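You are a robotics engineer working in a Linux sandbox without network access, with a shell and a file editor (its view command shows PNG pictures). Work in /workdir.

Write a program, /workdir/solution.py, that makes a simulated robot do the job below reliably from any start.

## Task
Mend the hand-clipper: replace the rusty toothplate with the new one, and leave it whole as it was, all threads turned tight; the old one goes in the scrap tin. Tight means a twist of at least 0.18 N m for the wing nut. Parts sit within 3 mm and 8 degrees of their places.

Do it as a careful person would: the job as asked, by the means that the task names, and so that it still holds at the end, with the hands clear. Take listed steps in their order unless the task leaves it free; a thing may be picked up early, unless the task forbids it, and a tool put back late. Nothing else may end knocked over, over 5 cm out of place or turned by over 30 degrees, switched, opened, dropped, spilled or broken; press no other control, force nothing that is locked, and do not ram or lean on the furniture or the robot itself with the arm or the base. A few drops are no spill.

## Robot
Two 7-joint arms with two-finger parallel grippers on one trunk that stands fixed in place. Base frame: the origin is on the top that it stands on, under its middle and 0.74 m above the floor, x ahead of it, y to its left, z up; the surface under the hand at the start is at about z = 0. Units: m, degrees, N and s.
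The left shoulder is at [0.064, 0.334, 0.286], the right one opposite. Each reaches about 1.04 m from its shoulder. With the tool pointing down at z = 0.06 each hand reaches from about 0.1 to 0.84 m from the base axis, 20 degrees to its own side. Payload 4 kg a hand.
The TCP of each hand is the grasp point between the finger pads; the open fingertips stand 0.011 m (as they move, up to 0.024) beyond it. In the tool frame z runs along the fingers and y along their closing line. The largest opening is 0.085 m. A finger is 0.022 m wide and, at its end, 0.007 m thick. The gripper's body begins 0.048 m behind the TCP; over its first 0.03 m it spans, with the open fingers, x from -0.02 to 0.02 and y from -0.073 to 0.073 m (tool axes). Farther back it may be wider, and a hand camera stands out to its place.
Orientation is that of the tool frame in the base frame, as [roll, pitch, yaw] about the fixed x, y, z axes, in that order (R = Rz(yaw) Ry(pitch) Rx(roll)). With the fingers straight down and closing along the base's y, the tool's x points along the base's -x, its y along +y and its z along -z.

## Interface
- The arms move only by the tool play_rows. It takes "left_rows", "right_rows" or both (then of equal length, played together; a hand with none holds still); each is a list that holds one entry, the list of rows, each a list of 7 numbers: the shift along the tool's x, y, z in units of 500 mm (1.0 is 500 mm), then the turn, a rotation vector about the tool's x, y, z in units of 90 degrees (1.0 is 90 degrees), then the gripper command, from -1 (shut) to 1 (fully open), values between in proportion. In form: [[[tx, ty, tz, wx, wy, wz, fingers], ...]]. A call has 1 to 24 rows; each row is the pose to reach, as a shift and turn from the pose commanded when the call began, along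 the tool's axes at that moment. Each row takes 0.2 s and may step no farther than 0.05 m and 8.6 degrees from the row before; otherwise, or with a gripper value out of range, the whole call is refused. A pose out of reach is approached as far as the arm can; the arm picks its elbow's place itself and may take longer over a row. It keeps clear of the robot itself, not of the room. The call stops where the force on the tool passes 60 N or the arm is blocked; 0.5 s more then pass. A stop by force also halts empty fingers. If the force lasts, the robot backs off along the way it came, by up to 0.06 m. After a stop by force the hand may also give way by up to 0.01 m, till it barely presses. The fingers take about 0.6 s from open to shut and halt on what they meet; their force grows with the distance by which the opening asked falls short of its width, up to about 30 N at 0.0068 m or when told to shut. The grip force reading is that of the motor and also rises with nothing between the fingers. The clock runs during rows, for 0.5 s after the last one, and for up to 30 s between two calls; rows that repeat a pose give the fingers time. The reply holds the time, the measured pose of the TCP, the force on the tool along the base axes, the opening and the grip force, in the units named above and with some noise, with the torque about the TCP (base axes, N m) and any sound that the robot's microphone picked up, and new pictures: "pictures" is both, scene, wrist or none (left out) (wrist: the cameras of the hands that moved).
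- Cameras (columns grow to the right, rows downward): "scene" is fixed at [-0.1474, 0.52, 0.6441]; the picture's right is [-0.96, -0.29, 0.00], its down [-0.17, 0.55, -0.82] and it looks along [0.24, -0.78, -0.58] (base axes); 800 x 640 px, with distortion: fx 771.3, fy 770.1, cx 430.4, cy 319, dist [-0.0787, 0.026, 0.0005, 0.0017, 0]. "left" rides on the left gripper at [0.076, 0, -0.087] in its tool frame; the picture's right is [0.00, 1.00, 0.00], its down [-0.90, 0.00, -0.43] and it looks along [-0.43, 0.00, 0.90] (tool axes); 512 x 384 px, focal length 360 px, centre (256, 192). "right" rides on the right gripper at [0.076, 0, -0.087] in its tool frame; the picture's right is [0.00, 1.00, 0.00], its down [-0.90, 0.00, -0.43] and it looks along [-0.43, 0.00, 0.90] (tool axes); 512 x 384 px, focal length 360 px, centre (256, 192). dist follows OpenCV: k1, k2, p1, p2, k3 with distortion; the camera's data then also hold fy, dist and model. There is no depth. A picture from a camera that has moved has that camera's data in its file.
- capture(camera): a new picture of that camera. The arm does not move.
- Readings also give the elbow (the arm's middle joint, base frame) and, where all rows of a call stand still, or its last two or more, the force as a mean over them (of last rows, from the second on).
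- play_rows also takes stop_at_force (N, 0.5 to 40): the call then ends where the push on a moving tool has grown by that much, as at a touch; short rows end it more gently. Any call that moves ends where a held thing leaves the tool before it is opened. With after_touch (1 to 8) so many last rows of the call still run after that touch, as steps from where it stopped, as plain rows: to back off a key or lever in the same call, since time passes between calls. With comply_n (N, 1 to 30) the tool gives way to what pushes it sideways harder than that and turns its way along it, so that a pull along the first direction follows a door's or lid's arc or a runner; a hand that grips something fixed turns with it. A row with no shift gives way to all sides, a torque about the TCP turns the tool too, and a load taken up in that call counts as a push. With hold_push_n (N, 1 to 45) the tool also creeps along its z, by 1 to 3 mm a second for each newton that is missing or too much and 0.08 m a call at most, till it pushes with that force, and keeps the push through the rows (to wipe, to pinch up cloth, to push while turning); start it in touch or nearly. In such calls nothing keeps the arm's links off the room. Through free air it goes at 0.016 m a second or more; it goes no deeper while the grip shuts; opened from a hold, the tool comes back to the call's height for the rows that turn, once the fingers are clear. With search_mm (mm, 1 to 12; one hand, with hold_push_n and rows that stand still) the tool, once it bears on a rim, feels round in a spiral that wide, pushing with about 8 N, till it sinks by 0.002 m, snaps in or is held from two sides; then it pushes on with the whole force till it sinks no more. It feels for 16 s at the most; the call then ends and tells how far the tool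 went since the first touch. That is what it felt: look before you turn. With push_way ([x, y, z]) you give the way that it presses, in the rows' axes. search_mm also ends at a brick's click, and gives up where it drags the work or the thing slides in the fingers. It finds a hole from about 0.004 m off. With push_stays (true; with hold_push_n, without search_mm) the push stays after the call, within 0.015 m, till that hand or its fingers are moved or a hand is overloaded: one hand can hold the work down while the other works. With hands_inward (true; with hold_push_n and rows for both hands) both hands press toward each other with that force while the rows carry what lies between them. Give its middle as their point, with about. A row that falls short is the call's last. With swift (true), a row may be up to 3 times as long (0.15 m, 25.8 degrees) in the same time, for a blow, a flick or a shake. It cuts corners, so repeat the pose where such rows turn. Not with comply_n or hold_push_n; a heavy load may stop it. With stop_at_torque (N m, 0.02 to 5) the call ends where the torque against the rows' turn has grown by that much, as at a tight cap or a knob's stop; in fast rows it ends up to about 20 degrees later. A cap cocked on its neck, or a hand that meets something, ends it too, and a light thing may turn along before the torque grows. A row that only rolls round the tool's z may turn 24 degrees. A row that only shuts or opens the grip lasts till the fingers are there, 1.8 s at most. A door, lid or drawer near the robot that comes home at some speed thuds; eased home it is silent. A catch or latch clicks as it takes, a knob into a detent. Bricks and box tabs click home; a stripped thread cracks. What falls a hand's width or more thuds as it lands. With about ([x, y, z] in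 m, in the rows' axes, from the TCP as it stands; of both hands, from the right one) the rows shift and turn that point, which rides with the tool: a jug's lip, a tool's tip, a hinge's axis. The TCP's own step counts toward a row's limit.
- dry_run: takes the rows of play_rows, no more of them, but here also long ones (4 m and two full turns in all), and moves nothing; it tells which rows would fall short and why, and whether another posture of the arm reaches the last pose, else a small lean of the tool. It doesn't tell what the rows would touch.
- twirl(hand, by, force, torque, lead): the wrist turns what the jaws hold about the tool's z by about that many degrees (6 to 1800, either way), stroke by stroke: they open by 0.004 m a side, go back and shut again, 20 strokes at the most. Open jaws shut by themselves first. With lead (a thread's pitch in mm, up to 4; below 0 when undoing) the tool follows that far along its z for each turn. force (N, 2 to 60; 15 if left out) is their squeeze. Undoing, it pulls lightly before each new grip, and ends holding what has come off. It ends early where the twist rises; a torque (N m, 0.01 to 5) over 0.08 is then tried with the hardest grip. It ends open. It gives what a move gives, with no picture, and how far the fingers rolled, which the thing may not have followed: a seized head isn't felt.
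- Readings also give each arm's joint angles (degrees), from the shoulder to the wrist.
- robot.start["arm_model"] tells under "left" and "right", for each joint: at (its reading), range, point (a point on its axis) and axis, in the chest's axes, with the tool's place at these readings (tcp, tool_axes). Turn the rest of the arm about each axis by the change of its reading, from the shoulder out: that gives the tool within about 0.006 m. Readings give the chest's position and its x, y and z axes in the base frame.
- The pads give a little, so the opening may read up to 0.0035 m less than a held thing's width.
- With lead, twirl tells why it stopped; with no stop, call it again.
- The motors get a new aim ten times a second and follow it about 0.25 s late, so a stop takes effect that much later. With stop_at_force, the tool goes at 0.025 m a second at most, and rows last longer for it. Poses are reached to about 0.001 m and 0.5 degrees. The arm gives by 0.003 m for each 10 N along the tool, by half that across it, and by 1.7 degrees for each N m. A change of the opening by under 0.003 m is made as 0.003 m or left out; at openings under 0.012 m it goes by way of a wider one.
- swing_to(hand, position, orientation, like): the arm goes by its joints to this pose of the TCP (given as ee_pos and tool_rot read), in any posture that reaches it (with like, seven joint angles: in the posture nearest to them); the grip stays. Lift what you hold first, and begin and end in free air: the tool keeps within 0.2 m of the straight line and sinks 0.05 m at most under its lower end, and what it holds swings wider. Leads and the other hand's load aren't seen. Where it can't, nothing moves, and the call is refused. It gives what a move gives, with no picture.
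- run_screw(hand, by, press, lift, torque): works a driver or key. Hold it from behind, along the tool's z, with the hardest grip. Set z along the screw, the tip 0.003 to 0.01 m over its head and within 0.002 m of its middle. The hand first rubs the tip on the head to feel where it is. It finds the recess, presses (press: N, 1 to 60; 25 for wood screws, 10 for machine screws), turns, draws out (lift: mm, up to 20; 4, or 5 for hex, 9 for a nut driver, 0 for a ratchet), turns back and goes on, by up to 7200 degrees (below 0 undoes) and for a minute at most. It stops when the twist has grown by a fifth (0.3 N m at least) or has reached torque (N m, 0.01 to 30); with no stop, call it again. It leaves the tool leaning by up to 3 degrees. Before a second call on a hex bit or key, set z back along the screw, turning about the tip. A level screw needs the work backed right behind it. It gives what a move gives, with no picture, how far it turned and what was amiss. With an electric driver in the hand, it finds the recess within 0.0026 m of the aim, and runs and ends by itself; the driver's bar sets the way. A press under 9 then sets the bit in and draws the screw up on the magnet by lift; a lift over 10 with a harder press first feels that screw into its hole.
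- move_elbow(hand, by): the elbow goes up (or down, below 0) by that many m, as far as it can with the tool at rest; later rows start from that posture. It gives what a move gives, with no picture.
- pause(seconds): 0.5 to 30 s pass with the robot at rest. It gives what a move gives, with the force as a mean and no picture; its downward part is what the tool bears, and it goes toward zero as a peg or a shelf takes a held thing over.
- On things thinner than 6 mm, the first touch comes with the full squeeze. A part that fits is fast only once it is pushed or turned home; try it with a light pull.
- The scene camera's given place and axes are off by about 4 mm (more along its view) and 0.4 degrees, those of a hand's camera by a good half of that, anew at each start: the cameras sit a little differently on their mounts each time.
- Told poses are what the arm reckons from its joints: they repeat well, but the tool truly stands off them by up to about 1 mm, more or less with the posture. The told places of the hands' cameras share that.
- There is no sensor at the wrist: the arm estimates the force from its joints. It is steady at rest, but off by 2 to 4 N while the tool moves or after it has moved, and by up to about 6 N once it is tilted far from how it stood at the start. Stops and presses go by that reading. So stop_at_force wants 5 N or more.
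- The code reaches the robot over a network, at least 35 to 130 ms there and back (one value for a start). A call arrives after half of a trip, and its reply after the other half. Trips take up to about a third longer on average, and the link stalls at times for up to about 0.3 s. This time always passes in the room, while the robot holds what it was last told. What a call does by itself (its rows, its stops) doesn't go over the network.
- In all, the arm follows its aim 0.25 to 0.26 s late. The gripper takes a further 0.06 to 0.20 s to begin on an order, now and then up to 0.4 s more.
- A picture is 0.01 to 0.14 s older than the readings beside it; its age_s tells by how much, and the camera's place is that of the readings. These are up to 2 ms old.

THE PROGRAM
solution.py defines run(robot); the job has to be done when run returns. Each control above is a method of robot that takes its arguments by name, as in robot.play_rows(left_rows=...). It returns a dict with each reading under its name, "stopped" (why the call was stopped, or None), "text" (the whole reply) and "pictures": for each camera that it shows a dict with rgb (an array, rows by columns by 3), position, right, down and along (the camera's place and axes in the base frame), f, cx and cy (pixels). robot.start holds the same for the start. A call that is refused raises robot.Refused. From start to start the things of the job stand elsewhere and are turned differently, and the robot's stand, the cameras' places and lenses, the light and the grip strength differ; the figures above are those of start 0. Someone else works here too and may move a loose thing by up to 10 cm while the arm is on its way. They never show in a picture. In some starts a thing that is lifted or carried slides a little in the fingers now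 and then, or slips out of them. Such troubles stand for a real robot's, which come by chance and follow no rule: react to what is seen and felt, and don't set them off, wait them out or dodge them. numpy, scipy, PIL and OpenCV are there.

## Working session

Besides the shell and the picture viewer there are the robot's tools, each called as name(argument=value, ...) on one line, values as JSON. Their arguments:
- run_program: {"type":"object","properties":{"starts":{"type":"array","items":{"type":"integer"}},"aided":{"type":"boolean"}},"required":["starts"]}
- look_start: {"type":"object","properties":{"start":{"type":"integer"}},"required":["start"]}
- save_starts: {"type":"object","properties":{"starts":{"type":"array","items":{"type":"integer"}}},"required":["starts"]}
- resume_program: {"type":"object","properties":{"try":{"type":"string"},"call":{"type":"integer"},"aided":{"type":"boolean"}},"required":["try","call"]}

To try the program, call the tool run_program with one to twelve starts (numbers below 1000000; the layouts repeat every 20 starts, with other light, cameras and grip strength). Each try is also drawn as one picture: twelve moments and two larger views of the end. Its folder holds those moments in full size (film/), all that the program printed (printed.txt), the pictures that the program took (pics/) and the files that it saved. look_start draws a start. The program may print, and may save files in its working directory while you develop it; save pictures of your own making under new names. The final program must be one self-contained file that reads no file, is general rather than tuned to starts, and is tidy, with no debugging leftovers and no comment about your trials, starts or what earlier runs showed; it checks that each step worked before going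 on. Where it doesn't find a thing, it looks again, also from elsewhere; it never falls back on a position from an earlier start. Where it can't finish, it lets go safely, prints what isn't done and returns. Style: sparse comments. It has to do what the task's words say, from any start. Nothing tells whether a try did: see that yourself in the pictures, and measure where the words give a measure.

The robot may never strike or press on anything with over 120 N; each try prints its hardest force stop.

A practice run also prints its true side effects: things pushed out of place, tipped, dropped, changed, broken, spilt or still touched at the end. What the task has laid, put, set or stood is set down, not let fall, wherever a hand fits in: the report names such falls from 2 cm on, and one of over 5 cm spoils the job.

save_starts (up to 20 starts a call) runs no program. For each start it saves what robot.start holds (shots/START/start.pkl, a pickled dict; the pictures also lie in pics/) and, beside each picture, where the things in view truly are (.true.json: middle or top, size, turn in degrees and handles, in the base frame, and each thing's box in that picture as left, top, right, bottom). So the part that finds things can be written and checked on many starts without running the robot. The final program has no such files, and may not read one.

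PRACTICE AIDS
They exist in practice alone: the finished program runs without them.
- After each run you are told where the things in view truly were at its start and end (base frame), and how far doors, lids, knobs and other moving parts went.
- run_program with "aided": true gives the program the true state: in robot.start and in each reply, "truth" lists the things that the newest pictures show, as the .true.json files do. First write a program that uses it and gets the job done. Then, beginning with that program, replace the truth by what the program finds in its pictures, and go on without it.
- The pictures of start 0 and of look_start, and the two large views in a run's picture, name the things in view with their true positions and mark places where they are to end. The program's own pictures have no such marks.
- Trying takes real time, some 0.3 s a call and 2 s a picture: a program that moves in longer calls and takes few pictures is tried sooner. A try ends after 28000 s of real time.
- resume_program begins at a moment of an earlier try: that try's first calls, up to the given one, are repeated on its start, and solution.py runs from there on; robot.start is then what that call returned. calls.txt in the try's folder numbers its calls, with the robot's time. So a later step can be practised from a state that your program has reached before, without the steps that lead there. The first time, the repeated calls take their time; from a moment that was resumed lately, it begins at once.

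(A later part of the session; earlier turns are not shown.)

```bash
cd /workdir; cat src/f_hand.py
```

```text
LEVEL = (3, 3, 0, 0, 0, 5)
SURVEY = [(380, 0, 400, 0, -15), (400, 230, 400, 30, -15), (350, 200, 400, 180, 0), (330, 20, 400, 180, -5),
          (450, -110, 370, 180, -12), (300, -130, 400, 180, -10), (240, -120, 400, 90, -22)]


class Part:
    """tip, yaws: where the fingertips go on it. entry: how far over its seat its hole meets the stud or pins."""

    def __init__(self, name, shape, tip, yaws, width, opening, entry, turns=(0,)):
        self.name, self.shape, self.tip, self.yaws, self.turns = name, shape, np.array(tip, float), yaws, turns
        self.width, self.opening, self.entry = width, opening, entry
        self.carrier = self.offset = None
        self.held, self.fitted, self.faulty, self.lost = shape, False, False, False

    @property
    def place(self):
        return self.offset if self.carrier is None else self.carrier.place @ self.offset

    @property
    def middle(self):
        return apply(self.place, self.shape.middle)

    def set(self, place, carrier=None):
        self.carrier, self.offset = carrier, place if carrier is None else inv(carrier.place) @ place

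    def grip(self, yaw, tilt=0):
        return tool_pose(self.tip + UP * 10 * abs(np.sin(np.radians(tilt))), yaw, tilt) @ flat(0, 0, -finger_reach(self.width))


def lying(shape, T, z=0.0):
    return raised(T, z - apply(T, shape.corners)[:, 2].min())


class Worker:
    """Finds the things, and takes them from place to place with the left hand."""

    def __init__(self, robot):
        self.arm, self.idle = Arm(robot, 'left'), Arm(robot, 'right')
        self.nut = Part('wing nut', NUT, (0, 0, 72.5), (0, 180), 14, 45, 8, (0, 180))
        self.washer = Part('washer', WASHER, (0, 0, 63.4), range(0, 360, 30), 20, 34, 16, range(0, 360, 30))
        self.cover = Part('head cover', COVER, (0, 0, 50), (90, 270), 42.8, 57, 20.3)
        self.lever = Part('finger lever', LEVER, (17.2, -48, 42.9), (287.3,), 9.3, 20, 36.5)
        self.spring = Part('spring', SPRING, (0, -20.5, 47), (90, 270), 24, 34, 0)
        self.handle = Part('thumb handle', HANDLE, (-14.5, -47, 36.5), (252.7,), 9.3, 20, 43)
        self.old = Part('rusty toothplate', PLATE, (0, 18.4, 40.5), (90, 270), 11.6, 24, 6)
        self.new = Part('new toothplate', PLATE, (0, 18.4, 40.5), (270, 90), 11.6, 24, 6)
        self.parts = [self.nut, self.washer, self.cover, self.lever, self.spring, self.handle, self.old, self.new]
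        self.bench = self.block = self.tin = None
        self.straight = False

    def cargo(self):
        return [p for p in self.parts if p.carrier is self.arm or p.carrier and p.carrier.carrier is self.arm]

    def things(self, *skip):
        things = [(BLOCK, self.block), (TIN, self.tin)] + [(p.shape, p.place) for p in self.parts if p not in skip]
        return [(shape, T) for shape, T in things if T is not None]

    def screens(self, part):
        """The other things that may hide some of this one."""
        return [(s, T) for s, T in self.things(part) if norm(apply(T, s.middle) - part.middle) < s.radius + part.shape.radius + 40]

    def body(self, opening):
        """Points of the hand and of what it holds, in the tool's frame."""
        return np.vstack([hand_points(opening)] + [apply(inv(self.arm.tool) @ p.place, p.shape.points) for p in self.cargo()])

    def go(self, T, opening=None, spin=None):
        if self.arm.move(T, opening, spin=spin):
            raise Trouble('the arm did not get where it was sent')

    def routes(self, T):
        """Ways to T as a first pose and legs with their turns: straight, or ever higher, turning on the way or at one point of it."""
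        start, spin = self.arm.aim, self.arm.spin(T)
        yield start, [(T, spin)]
        for z in np.arange(max(start[2, 3], T[2, 3]), 430, 14):
            A, B = raised(start, z - start[2, 3]), raised(T, z - T[2, 3])
            yield A, [(B, spin)]
            for via in (A, B, tool_pose((320, 0, z), 0)):
                yield A, [(headed(via, heading(A)), 0), (headed(via, heading(B)), spin), (B, 0)]

    def travel(self, T, opening=None):
        arm = self.arm
        relief, body = self.bench.relief(self.things(*self.cargo()), 12), self.body(opening or arm.width)
        for first, legs in self.routes(T):
            poses = (P for A, (B, spin) in zip([first] + [B for B, _ in legs], legs) for P in between(A, B, spin, np.linspace(0, 1, 30)))
            if all(self.bench.clearance(relief, apply(P, body)) > 8 for P in poses):
                break
        else:
            raise Trouble('there is no free way')
        if first[2, 3] > arm.aim[2, 3] + 1:
            self.go(first)
        if opening and opening < arm.opening:
            arm.grip(opening)
        for B, spin in legs + [(T, 0)]:
            if not np.allclose(B, arm.aim, atol=0.01):
                self.go(B, opening, spin)

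    def hardship(self, T, relief, body, gap=0.5):
        return strain(T) + 20 * np.clip(gap - self.bench.clearance(relief, apply(T, body)), 0, 50)

    def hover(self, T, least, openings=(None,)):
        """Go to the lowest roomy place over T."""
        relief = self.bench.relief(self.things(*self.cargo()), 12)
        for height in range(least, 300, 15):
            for opening in openings:
                if self.bench.clearance(relief, apply(raised(T, height), self.body(opening or self.arm.width))) > 8:
                    return self.travel(raised(T, height), opening)
        raise Trouble('there is no room for the hand')

    def view(self, target, distance, yaw=None):
        """A picture of the target, from the handiest side or from about that yaw."""
        relief, body = self.bench.relief(self.things(*self.cargo()), 18), self.body(85)
        yaw = heading(self.arm.aim) if yaw is None else yaw
        options = [(abs(wrap(y - yaw)) / 4 + abs(slant - GAZE) + far / 2, view_pose(target, y, distance + far, slant))
                   for y in range(0, 360, 15) for slant in (GAZE, 12, 0, 38, 50) for far in (0, 50, 120)]
        T = min(options, key=lambda o: o[0] + 3 * self.hardship(o[1], relief, body, 12))[1]
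        self.travel(T, None if self.cargo() else 85)
        return self.arm.picture()

    def tour(self, rise=0):
        for x, y, z, yaw, tilt in SURVEY:
            self.arm.move(raised(self.arm.aim, max(340 - self.arm.aim[2, 3], 0)))
            self.arm.move(tool_pose((x + rise, y - rise, z), yaw, tilt))
            self.arm.raise_elbow()
            yield self.arm.picture()

    def find_tin(self, pictures):
        fits = []
        for picture in pictures:
            mask = cv2.erode(self.bench.red(picture).astype(np.uint8), np.ones((21, 21), np.uint8)) > 0
            fits += [fit(TIN, T, [picture], (8, 8, 0, 0, 0, 8), others=[(p.shape, p.place) for p in self.cargo()]) + (score,)
                     for score, T in sweep(TIN, np.eye(4), picture, mask, 2, 180)]
        T, score, _ = max(fits, key=lambda f: f[1] + f[2], default=(None, 0, 0))
        if score > 0.3:
            self.tin = T
            self.bench.explain(TIN.solids, T)
        return score > 0.3

    def find_clipper(self, pictures):
        for picture in pictures:
            for _, T in sweep(CLIPPER, np.eye(4), picture, self.bench.odd(picture, 31, 8), 2):
                T, score = fit(CLIPPER, T, [picture], (8, 8, 0, 0, 0, 8))
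                if score > 0.5:
                    self.block = T
                    self.bench.explain(BLOCK.solids, T)
                    return True
        return False

    def survey(self):
        arm, idle = self.arm, self.idle
        for hand in (arm, idle):
            hand.move(raised(hand.aim, max(340 - hand.aim[2, 3], 0)))
        now = bearing(idle.aim[:3, 3] - SHOULDERS['right'])
        for way in (now, -80):
            idle.move(tool_pose(SHOULDERS['right'] + turn(UP * way) @ (300, 0, 114), heading(idle.aim) + way - now))
        idle.raise_elbow()
        pictures = list(self.tour())
        self.bench = Bench(pictures)
        if not (self.find_clipper(pictures[::-1]) and self.find_tin(pictures)):
            raise Trouble('the clipper or the tin is not to be seen')
        for part in self.parts[:-1]:
            part.set(self.block)
            part.fitted = True
        self.spring.set(self.block, self.lever)
        close = [self.view(apply(self.block, (0, -15, 40)), 215, yaw_of(self.block) + yaw) for yaw in (90, 0, 180, 255)]
        arm.mount, self.block = calibrate(BLOCK, self.block, close + pictures, (COVER, HANDLE, LEVER, PLATE, WASHER, NUT))
        for part in self.parts[:-1]:
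            part.set(self.block, part.carrier)
        for picture in close:
            self.bench.carve(picture)
        self.find_tin(pictures)
        if not self.search(self.new, pictures):
            self.recover(self.new)

    def search(self, part, pictures):
        """Looks all over these pictures for a part that lies on the table."""
        shape, fits = part.shape, []
        for picture in pictures:
            mask = self.bench.odd(picture, 8, 2)
            for other, T in self.things(part):
                mask &= ~picture.cover(other.solids, T, 0)
            mask &= self.bench.at(self.bench.widen(self.bench.heights, 15), picture.ground(np.moveaxis(np.indices(mask.shape)[::-1], 0, 2), 8)) < 130
            fits += [fit(shape, T, [picture], LEVEL) for _, T in sweep(shape, lying(shape, np.eye(4)), picture, mask, 5)]
        fits = sorted([f for f in fits if f[1] > 0.45], key=lambda f: -f[1])[:8]
        fits = [fit(shape, T, pictures, LEVEL, others=self.things(part)) for T, _ in fits]
        T, score = max(fits, key=lambda f: f[1], default=(None, 0))
        if score > 0.3:
            part.set(T)
            self.bench.explain(shape.solids, T)
        return score > 0.3

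    def spot(self, part, picture):
        """Looks for a part round its last known place."""
        guesses, slack = [part.place], LEVEL
        if not part.fitted:
            mask = picture.cover([part.shape.middle + box(-7, 7, -7, 7, -1, 1)], part.place, 0)
            guesses += [T for _, T in sweep(part.shape, part.place, picture, mask, 6, 360 // len(part.turns))]
        elif part is self.nut:
            guesses, slack = [self.block @ flat(0, 0, z, yaw) for z in (0, 2.5, 5, 7.5) for yaw in range(0, 180, 15)], (0.1, 0.1, 2, 0, 0, 8)
        T, score = max((fit(part.shape, T, [picture], slack, others=self.screens(part)) for T in guesses), key=lambda f: f[1])
        if score > 0.4:
            part.set(T)
        return score > 0.4

    def choose_grip(self, part):
        loose = [p for p in self.parts if p is part or p.carrier is part or p.fitted and part.fitted]
        things = [t for t in self.things(*loose) if not (part.fitted and t[0] is BLOCK)]
        relief, wide, body = self.bench.relief(things, 3), self.bench.relief(things, 12), hand_points(part.opening)
        options = []
        for yaw in part.yaws:
            for tilt in (0,) if part.fitted else (0, -12, 12, -22, 22, -32, 32, -42):
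                T = part.place @ part.grip(yaw, tilt)
                cost = self.hardship(T, relief, body) + self.hardship(T, wide, BODY, 8) + abs(wrap(heading(T) - heading(self.arm.aim))) / 40
                options.append((cost + abs(tilt) + 20 * bool(tilt), yaw, tilt))
        return min(options)[1:]

    def approach(self, part, yaw, tilt=0):
        T = part.place @ part.grip(yaw, tilt)
        if abs(wrap(heading(T) - heading(self.arm.aim))) > 10:
            self.hover(T, 45, (part.opening,))
        self.go(raised(T, 22), part.opening)
        self.arm.settle(raised(T, 22), within=0.6)
        if self.arm.move(T, pace=5, stop_at_force=8):
            self.go(raised(self.arm.aim, 30))
            raise Trouble(f'the fingers met something beside the {part.name}')
        self.arm.settle(T)

    def shut(self, part):
        self.arm.grip(0)
        if abs(self.arm.width - part.width + 0.7) > 3:
            self.let_go(part)
            raise Trouble(f'the {part.name} was not between the fingers')

    def let_go(self, part):
        self.arm.grip(part.opening)
        part.set(part.place)
        self.go(raised(self.arm.aim, 30))

    def reach_for(self, part, choose, base=None):
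        """Comes over the part and looks, till it lies where it was thought to."""
        for _ in range(4):
            grip, before = choose(part), part.middle
            self.hover((part.place if base is None else base) @ part.grip(*grip), 45, (85, 60, part.opening))
            if not self.spot(part, self.arm.picture()):
                self.recover(part)
            elif norm((part.middle - before)[:2]) < 8:
                return choose(part)
        raise Trouble(f'the {part.name} is not where it seemed to be')

    def recover(self, part):
        if not (part.place is not None and self.search(part, [self.view(part.middle, 330)]) or self.search(part, list(self.tour(20)))):
            raise Trouble(f'the {part.name} is lost')
        part.fitted = part.lost = False

    def pick(self, part):
        yaw, tilt = self.reach_for(part, self.choose_grip)
        self.approach(part, yaw, tilt)
        self.shut(part)
        picture = self.arm.picture()
        guesses = (part.place, self.arm.tool @ inv(part.grip(yaw, tilt)))
        guesses = [flat(*T[:2, 3], part.place[2, 3], yaw_of(T)) for T in guesses]
        part.set(max((fit(part.shape, T, [picture], LEVEL, others=self.screens(part)) for T in guesses), key=lambda f: f[1])[0], self.arm)
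        part.held = imprint(part.shape, part.place, picture, self.screens(part))
        if part.fitted:
            if self.arm.move(raised(self.arm.aim, part.entry + 4), pace=5, stop_at_force=15):
                raise Trouble(f'the {part.name} is stuck')
        else:
            self.go(raised(self.arm.aim, 20))
        part.fitted = part.faulty = False
        self.straight = not tilt

    def regard(self, part, picture):
        """Sees whether the part has slid in the fingers."""
        if self.arm.width < part.width - 5:
            raise Slipped(f'the {part.name} is no longer held')
        frame, others = self.arm.tool @ flat(0, 0, finger_reach(part.width) - 5), self.screens(part)
        _, still = fit(part.held, part.place, [picture], (0.05,) * 6, frame, others, (1, 0.8))
        slack = (0.5, 0.1, 2, 0.5, 2, 0.3)
        T, slid = max((fit(part.held, raised(part.place, -drop), [picture], slack, frame, others) for drop in (-2, 0, 2, 4, 6, 8)), key=lambda f: f[1])
        if slid > still + 0.15:
            part.set(T, self.arm)

    def holding(self, part, goal):
        """The tool pose that brings the held part to goal."""
        return goal @ inv(part.offset)

    def parking(self, part):
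        """A bare spot nearby, from which the part is easy to take again."""
        things, here = self.things(*self.cargo()), part.middle
        wide, near = self.bench.relief(things, 33), self.bench.relief(things, 12)
        spots = self.bench.centres[::4, ::4][wide[::4, ::4] == 0]
        spots = spots[(spots[:, 0] > 90) & (norm(spots - self.block[:3, 3], axis=1) < 480)]
        level = lying(part.shape, flat(*-part.shape.middle[:2]))
        options = [(norm(spot - here) + abs(swing) / 2, spot, swing) for spot in spots for swing in range(-180, 180, 30)]
        for _, spot, swing in sorted(options, key=lambda o: o[0]):
            goal = flat(*spot, yaw_of(part.place) + swing) @ level
            if self.bench.at(wide, apply(goal, part.shape.corners)).max() == 0:
                again = min(self.hardship(raised(goal @ part.grip(y), h), near, hand_points(85), 8) for y in part.yaws for h in (45,))
                if again + self.hardship(self.holding(part, goal), near, hand_points(part.opening), -2) == 0:
                    return goal
        raise Trouble('there is no free spot on the table')

    def set_down(self, part, goal):
        """Lowers the part till it is borne, and lets go."""
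        self.travel(raised(self.holding(part, goal), 25))
        self.regard(part, self.arm.picture())
        T = self.holding(part, goal)
        self.go(raised(T, 12))
        touched = self.arm.move(raised(T, -5), pace=2, stop_at_force=5)
        if touched != 'touch' or self.arm.tool[2, 3] > T[2, 3] + 4:
            self.go(raised(self.arm.aim, 20))
            raise Trouble(f'the {part.name} did not come down as it should')
        self.let_go(part)
        part.set(goal)

    def park(self, part):
        self.set_down(part, self.parking(part))
        if not self.spot(part, self.arm.picture()):
            self.recover(part)
```

```bash
cd /workdir; cat src/g_job.py; cat dev/build.sh dev/hook.py dev/hook2.py
```

```text
PITCH, TWIST = 1.0, 0.55


class Job(Worker):
    tight = False

    def window(self):
        """The lower end of the half turn of the wrist that is freest over the stud."""
        relief, body = self.bench.relief([], 12), hand_points(self.nut.opening)
        grips = {yaw: self.block @ self.nut.grip(yaw) for yaw in range(-90, 300, 15)}
        rolls = {yaw: posture(grips[90])[1] + 90 - yaw for yaw in grips}
        costs = {yaw: self.hardship(T, relief, body, 8) + max(abs(rolls[yaw]) - 120, 0) / 4 + 99 * (abs(rolls[yaw]) > 170) for yaw, T in grips.items()}
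        return yaw_of(self.block) + min(range(-90, 120, 15), key=lambda low: sum(costs[low + a] for a in range(0, 181, 15)) + abs(low) / 50)

    def roll(self, by, lead=0.0, pace=18, **options):
        shares = np.linspace(0, 1, int(np.ceil(abs(by) / pace)) + 1)[1:]
        return self.arm.play(between(self.arm.aim, raised(self.arm.aim, lead * by / 360), by, shares), **options)

    def comes_off(self):
        """A light pull on the nut."""
        T, z = self.arm.aim, self.arm.tool[2, 3]
        self.arm.move(raised(T, 3))
        free = self.arm.tool[2, 3] > z + 1.8
        if not free:
            self.arm.move(T)
        return free

    def regrip(self, by):
        self.arm.grip(self.nut.opening)
        self.roll(by, pace=22.5)
        self.shut(self.nut)

    def grasp_nut(self, low):
        """Takes the nut on the stud with the wrist in the half turn from low."""
        nut, arm = self.nut, self.arm
        self.reach_for(nut, lambda _: (low + 90 - yaw_of(self.block), 0), self.block)
        yaw = next(yaw for yaw in nut.yaws if (yaw_of(nut.place) + yaw - low + 10) % 360 < 180)
        self.approach(nut, yaw)
        self.shut(nut)
        return yaw

    def unscrew(self):
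        nut, arm, low = self.nut, self.arm, self.window()
        yaw = self.grasp_nut(low)
        self.tight = False
        for _ in range(26):
            self.roll(90 - wrap(heading(arm.aim) - low - 90), PITCH, 15)
            if self.comes_off():
                nut.set(arm.tool @ inv(nut.grip(yaw)), arm)
                nut.fitted = nut.faulty = False
                return self.go(raised(arm.aim, 10))
            self.regrip(-180)
        raise Trouble('the wing nut does not come off')

    def start_nut(self):
        nut, arm, low = self.nut, self.arm, self.window()
        self.enter(nut, [low + 180 - heading(self.holding(nut, self.block))])
        for _ in range(3):
            arm.move(raised(arm.aim, -1.5))
            self.roll(-180, PITCH, 12)
            if not self.comes_off():
                self.let_go(nut)
                nut.fitted = True
                return
            self.roll(180)
            arm.move(raised(arm.aim, -8), pace=1.5, stop_at_force=5)
        raise Trouble('the wing nut does not catch the thread')

    def tighten(self):
        nut, arm, low = self.nut, self.arm, self.window()
        self.grasp_nut(low)
        lowest = (self.block @ nut.grip(0))[2, 3] - 0.5
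        slack, snug = arm.twist(), False
        for _ in range(60):
            room = 90 + wrap(heading(arm.aim) - low - 90)
            if room < 12:
                self.regrip(180)
            elif not snug:
                snug = self.roll(-room, PITCH * (arm.aim[2, 3] > lowest), 10, stop_at_torque=0.45) and arm.tool[2, 3] < lowest + 3
            else:
                self.roll(-12)
                if arm.twist() - slack > TWIST:
                    self.tight = True
                    self.roll(1.5)
                    return self.let_go(nut)
        raise Trouble('the wing nut does not get tight')

    def scrap(self):
        part = self.old
        for _ in range(3):
            before, goal = self.tin, self.in_tin(part)
            self.hover(self.holding(part, goal), 110)
            if not self.find_tin([self.arm.picture()]) and not self.find_tin([self.view(self.tin[:3, 3], 380)]):
                raise Trouble('the tin is not to be seen')
            if norm(self.tin[:3, 3] - before[:3, 3]) < 10:
                break
        self.set_down(part, self.in_tin(part))
        self.spot(part, self.arm.picture())

    def scrapped(self):
        return not self.old.carrier and (np.abs(apply(inv(self.tin), self.old.middle)) < (48, 36, 24)).all()

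    def in_tin(self, part):
        relief, body = self.bench.relief(self.things(*self.cargo()), 6), hand_points(part.opening)
        options = []
        for swing in range(-180, 180, 20):
            for tilt in (0, -12, 12, -22, 22, -32, 32):
                T = lying(part.shape, tool_pose((0, 0, 0), heading(self.arm.aim) + swing, tilt) @ part.offset, 4)
                T = flat(*(self.tin[:3, 3] - apply(T, part.shape.middle))[:2]) @ T
                options.append((2 * self.hardship(self.holding(part, T), relief, body, -3) + angle(T[:3, 2], UP) + abs(swing) / 30, T))
        return min(options, key=lambda o: o[0])[1]

    def sight(self, part):
        picture = self.arm.picture()
        others = self.things()[2:]
        self.block = fit(BLOCK, self.block, [picture], (1, 1, 0, 0, 0, 0.3), self.block, others, (3, 2, 1.5, 1, 0.8))[0]
        self.regard(part, picture)

    def enter(self, part, turns):
        """Brings the hole of the held part onto the stud or the pins; returns its turn on the block."""
        arm = self.arm
        relief, body = self.bench.relief([], 12), hand_points(part.width)

        def tool(dz, turn, shift=(0, 0)):
            return self.holding(part, self.block @ flat(*shift, dz, turn))
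        turn = min(turns, key=lambda t: self.hardship(tool(0, t), relief, body, 8) + abs(wrap(heading(tool(0, t)) - heading(arm.aim))) / 40)
        self.travel(tool(part.entry + 14, turn))
        self.sight(part)
        for shift in ((0, 0), (0, 0), (0, 1), (0, -1), (1, 0), (-1, 0)):
            hole = apply(part.offset, (0, 0, STUD_TOP - part.entry))
            self.go(tool(part.entry + 3, turn))
            arm.settle(tool(part.entry + 3, turn), hole)
            self.sight(part)
            self.go(tool(part.entry + 3, turn, shift))
            arm.settle(tool(part.entry + 3, turn, shift), hole, 0.25)
            depth = min(part.entry, 7)
            arm.move(tool(part.entry - depth, turn, shift), pace=1.5, stop_at_force=5)
            if part is self.nut or arm.tool[2, 3] < tool(part.entry - 3.5, turn)[2, 3]:
                return turn
            self.go(raised(arm.aim, 5))
            self.sight(part)
        raise Trouble(f'the {part.name} does not go on')

    def put_on(self, part):
        arm = self.arm
        turn = self.enter(part, part.turns)
        seat = self.block @ flat(0, 0, 0, turn)
        T = self.holding(part, seat)
        if arm.aim[2, 3] < T[2, 3] + 4 or not arm.move(raised(T, 3), pace=4, stop_at_force=7):
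            arm.move(raised(T, -2), pace=1.5, stop_at_force=5)
        if arm.tool[2, 3] > T[2, 3] + 2:
            raise Trouble(f'the {part.name} does not go home')
        self.let_go(part)
        part.set(seat)
        part.fitted = True
        arm.move(raised(arm.aim, 20), 85)
        part.faulty = not self.spot(part, arm.picture())

    def next_step(self):
        """What is to be done now, as its name, a method and the method's arguments."""
        if self.block is None:
            return 'find the things', self.survey
        for part in self.parts:
            if part.lost:
                return f'find the {part.name}', self.recover, part
        order = [self.new, self.handle, self.lever, self.cover, self.washer, self.nut]
        stack = [p for p in [self.old] + order if p.fitted]
        held = next((p for p in self.parts if p.carrier is self.arm), None)
        sound = stack == order[:len(stack)] and not any(p.faulty for p in stack)
        wanted = None if not sound else self.old if not self.scrapped() else order[len(stack)] if stack != order else None
        if held is self.old and wanted is held:
            return 'put the rusty toothplate in the tin', self.scrap
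        if held and held is wanted and self.straight:
            return (f'put on the {held.name}', self.start_nut) if held is self.nut else (f'put on the {held.name}', self.put_on, held)
        if held:
            return f'lay the {held.name} aside', self.park, held
        if not sound:
            return ('unscrew the wing nut', self.unscrew) if stack[-1] is self.nut else (f'take off the {stack[-1].name}', self.pick, stack[-1])
        if wanted:
            return f'pick up the {wanted.name}', self.pick, wanted
        if not self.tight:
            return 'tighten the wing nut', self.tighten
        return None

    def mend(self, trouble):
        """Gets the hand into free air again."""
        self.straight = False
        if isinstance(trouble, Slipped):
            for part in self.cargo()[::-1]:
                part.set(part.place)
                part.lost, part.fitted = True, False
        if not self.cargo():
            self.arm.grip(max(self.arm.opening, min(self.arm.width + 12, 85)))
        self.arm.move(raised(self.arm.aim, np.clip(135 - self.arm.aim[2, 3], 0, 60)), pace=5, stop_at_force=20)

    def work(self):
        troubles = 0
        while step := self.next_step():
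            try:
                self.arm.raise_elbow()
                step[1](*step[2:])
            except Trouble as trouble:
                print(f'{step[0]}: {trouble}')
                troubles += 1
                if troubles > 20:
                    return print('Not done:', step[0])
                self.mend(trouble)
        self.go(raised(self.arm.aim, 80))


def run(robot):
    Job(robot).work()
#!/bin/bash
# build.sh [state.sv|-] [extra.py] ; env STOP=k
cd /workdir; cat src/*.py dev/hook.py dev/hook2.py > solution.py
if [ -n "$1" ] && [ "$1" != "-" ]; then python - "$1" >> solution.py <<'P'
import sys, base64, zlib, pickle
b = open(sys.argv[1], 'rb').read(); print('RESUME =', repr(base64.b64encode(zlib.compress(b)))); print('resume at call', pickle.loads(b)['call'], file=sys.stderr)
P
fi
[ -n "$2" ] && cat "$2" >> solution.py
[ -n "$STOP" ] && echo "STOP = $STOP" >> solution.py
python -m py_compile solution.py


import pickle as _pickle, sys as _sys
np.set_printoptions(precision=2, suppress=True, linewidth=200)
_count = [0]; _last = [None]
_picture = Arm.picture
def _logged(self):
    real, got = self.robot, {}
    class Tap:
        def capture(_, **k):
            got.update(real.capture(**k)); return got
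    self.robot = Tap(); p = _picture(self); self.robot = real; _count[0] += 1; _last[0] = got.get('truth')
    who = _sys._getframe(1).f_code.co_name + '-' + _sys._getframe(2).f_code.co_name
    p.name = f'{_count[0]:03d}_{who}'
    d = dict(got['pictures'][self.side]); d['rgb'] = cv2.imencode('.png', d['rgb'])[1]
    _pickle.dump(dict(pic=d, tool=self.tool, width=self.width, mount=self.mount, truth=got.get('truth'), t=self.reply['t'], state=_state()), open(p.name.replace('<', '').replace('>', '') + '.pk', 'wb'))
    return p
_state = lambda: None
Arm.picture = _logged
_play = Arm.play
def _played(self, poses, openings=None, **o):
    try: r = _play(self, poses, openings, **o)
    except Slipped:
        print('   SLIP at', self.tool[:3, 3], 't', self.reply['t']); raise
    if r in ('short', 'blocked'): print('   ', r, self.tool[:3, 3], 't', self.reply['t'], [l[:170] for l in self.reply['text'].split('\n') if 'reach' in l or 'stopped' in l][:1])
    return r
Arm.play = _played


import time as _time, traceback as _tb
_job = [None]
def _state():
    j = _job[0]
    if j is None: return None
    return dict(block=j.block, tin=j.tin, parts={p.name: (p.place, 'arm' if p.carrier is j.arm else p.carrier and p.carrier.name, p.fitted) for p in j.parts},
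                flags={p.name: (p.faulty, p.lost) for p in j.parts}, straight=j.straight, tight=j.tight)
def _p(T): return 'None' if T is None else '(%.1f %.1f %.1f y%.1f t%.1f)' % (*T[:3, 3], yaw_of(T), angle(T[:3, 2], UP))
_log = open('log.txt', 'w')
def _say(*a): print(*a, file=_log, flush=True)
_fit = fit; _fits = []
def fit(shape, T, pictures, *a, **k):
    R = _fit(shape, T, pictures, *a, **k); _fits.append(R); del _fits[:-40]
    if _sys._getframe(1).f_code.co_name == 'sight': _say('      block', '%.2f' % R[1], (R[0] - T)[:2, 3], '%.2f' % (yaw_of(R[0]) - yaw_of(T)))
    return R
_regard = Job.regard
def _regard1(self, part, picture):
    T = part.place; del _fits[:]; r = _regard(self, part, picture); best = max(_fits[1:], key=lambda f: f[1]); D = inv(self.arm.tool)
    tip = apply(inv(T), apply(self.arm.tool, (0, 0, 20)))
    tr = [t for t in (_last[0] or []) if t['name'].endswith(part.name)]
    _say('      regard #%d' % _count[0], part.name, 'still %.2f slid %.2f' % (_fits[0][1], best[1]), 'd', apply(D @ best[0], tip) - (0, 0, 20), rotvec(D @ best[0] @ inv(T) @ self.arm.tool), 'SLID' if not np.allclose(T, part.place) else '',
         *(['true-est', np.round(np.array(tr[0]['centre']) * 1000 - part.middle, 1), 'tilt', tr[0]['tilt']] if tr else []))
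    return r
Job.regard = _regard1
def _trace(cls, name):
    real = getattr(cls, name)
    def f(self, *a, **k):
        r = real(self, *a, **k)
        part = a[0] if a and isinstance(a[0], Part) else None
        _say('   t%.0f' % self.arm.reply['t'], name, '#%d' % _count[0], part.name + ' ' + _p(part.place) if part else '', 'w%.1f' % self.arm.width, _p(r) if isinstance(r, np.ndarray) else r)
        return r
    setattr(cls, name, f)
for _n in 'spot search pick parking set_down enter recover'.split(): _trace(Job, _n)
_played0 = Arm.play
def _played1(self, poses, openings=None, **o):
    r = _played0(self, poses, openings, **o)
    if r or (o and 'stop_at_torque' not in o): _say('      play', o, r, 'at', self.tool[:3, 3], 'goal', poses[-1][:3, 3], 'F', self.force, 'tq', self.torque, 'q7', self.joints[6], [l[:100] for l in self.reply['text'].split('\n') if 'sound' in l or 'heard' in l])
    return r
Arm.play = _played1
_calls = [0]
class _Counted:
    def __init__(self, robot):
        self.r = robot; self.start = robot.start if 'left_ee_pos' in robot.start and not RESUME else robot.pause(seconds=0.5)
    def __getattr__(self, n):
        v = getattr(self.r, n)
        if n in ('start', 'Refused'): return v
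        def f(*a, **k):
            _calls[0] += 1; return v(*a, **k)
        return f
def _save(job, k):
    s = dict(_state(), heights=job.bench.heights, wood=job.bench.wood, mount=job.arm.mount, aim=job.arm.aim, opening=job.arm.opening, call=_calls[0], step=k, count=_count[0])
    _pickle.dump(s, open(f'state{k:02d}.sv', 'wb'))
def _load(job, s):
    job.block, job.tin, job.arm.mount = s['block'], s['tin'], s['mount']
    b = job.bench = Bench.__new__(Bench); b.heights, b.wood = s['heights'], s['wood']
    b.centres = np.dstack([*np.indices(b.SIZE) * b.CELL + b.CORNER[:, None, None], np.zeros(b.SIZE)])
    by = {p.name: p for p in job.parts}; by['arm'] = job.arm
    for p in job.parts:
        place, c, p.fitted = s['parts'][p.name]
        if place is not None: p.set(place, by.get(c))
    for p in job.parts: p.faulty, p.lost = s['flags'][p.name]
    job.straight, job.tight = s['straight'], s['tight']
    job.arm.aim, job.arm.opening = s['aim'], s['opening']; _calls[0] = s['call'] + 1; _count[0] = s['count']
RESUME = None
_k = [0]; _t0 = [0]
class _Stop(Exception): pass
_next = Job.next_step
def _next1(job):
    if job.bench is not None: _save(job, _k[0])
    if _k[0] == 1: _say('   block', _p(job.block), 'mount', job.arm.mount[:3, 3], rotvec(job.arm.mount))
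    if _k[0] == globals().get('STOP'): raise _Stop()
    s = _next(job); _say(_k[0], s and s[0], '| call', _calls[0], 't %.0f' % job.arm.reply['t'], 'cpu %.0f' % _time.process_time()); _k[0] += 1
    return s
Job.next_step = _next1
_mend = Job.mend; _troubles = [0]
def _mend1(job, trouble):
    _say('   TROUBLE', repr(trouble), 'call', _calls[0], 'at', _p(job.arm.tool), _tb.format_tb(trouble.__traceback__)[-1].split('\n')[0][-30:])
    held = job.cargo(); _mend(job, trouble); _troubles[0] += 1
    if isinstance(trouble, Slipped):
        job.arm.picture()
        _say('   truth', [(t['name'], t.get('centre'), t['yaw'], t.get('tilt'), t.get('foot_top_z')) for t in _last[0] or [] if any(t['name'].endswith(p.name) for p in held)])
    if _troubles[0] >= globals().get('MAXT', 4): raise _Stop()
Job.mend = _mend1
_twist = Arm.twist
def _twist1(self):
    r = _twist(self); _say('      twist %.2f' % r, 'h %.0f' % heading(self.tool), 'z %.1f' % self.tool[2, 3]); return r
Arm.twist = _twist1
def run(robot):
    job = _job[0] = Job(_Counted(robot))
    if RESUME:
        import base64, zlib
        s = _pickle.loads(zlib.decompress(base64.b64decode(RESUME))); _load(job, s); _k[0] = s['step']
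    try:
        job.work(); print('DONE' if job.tight else 'NOT DONE', 'steps', _k[0])
    except _Stop:
        print('stopped at', _k[0])
        if 'extra' in globals(): extra(job)
    except Exception as e:
        _say(_tb.format_exc()); print('CRASH', _k[0], repr(e), 'call', _calls[0])
```

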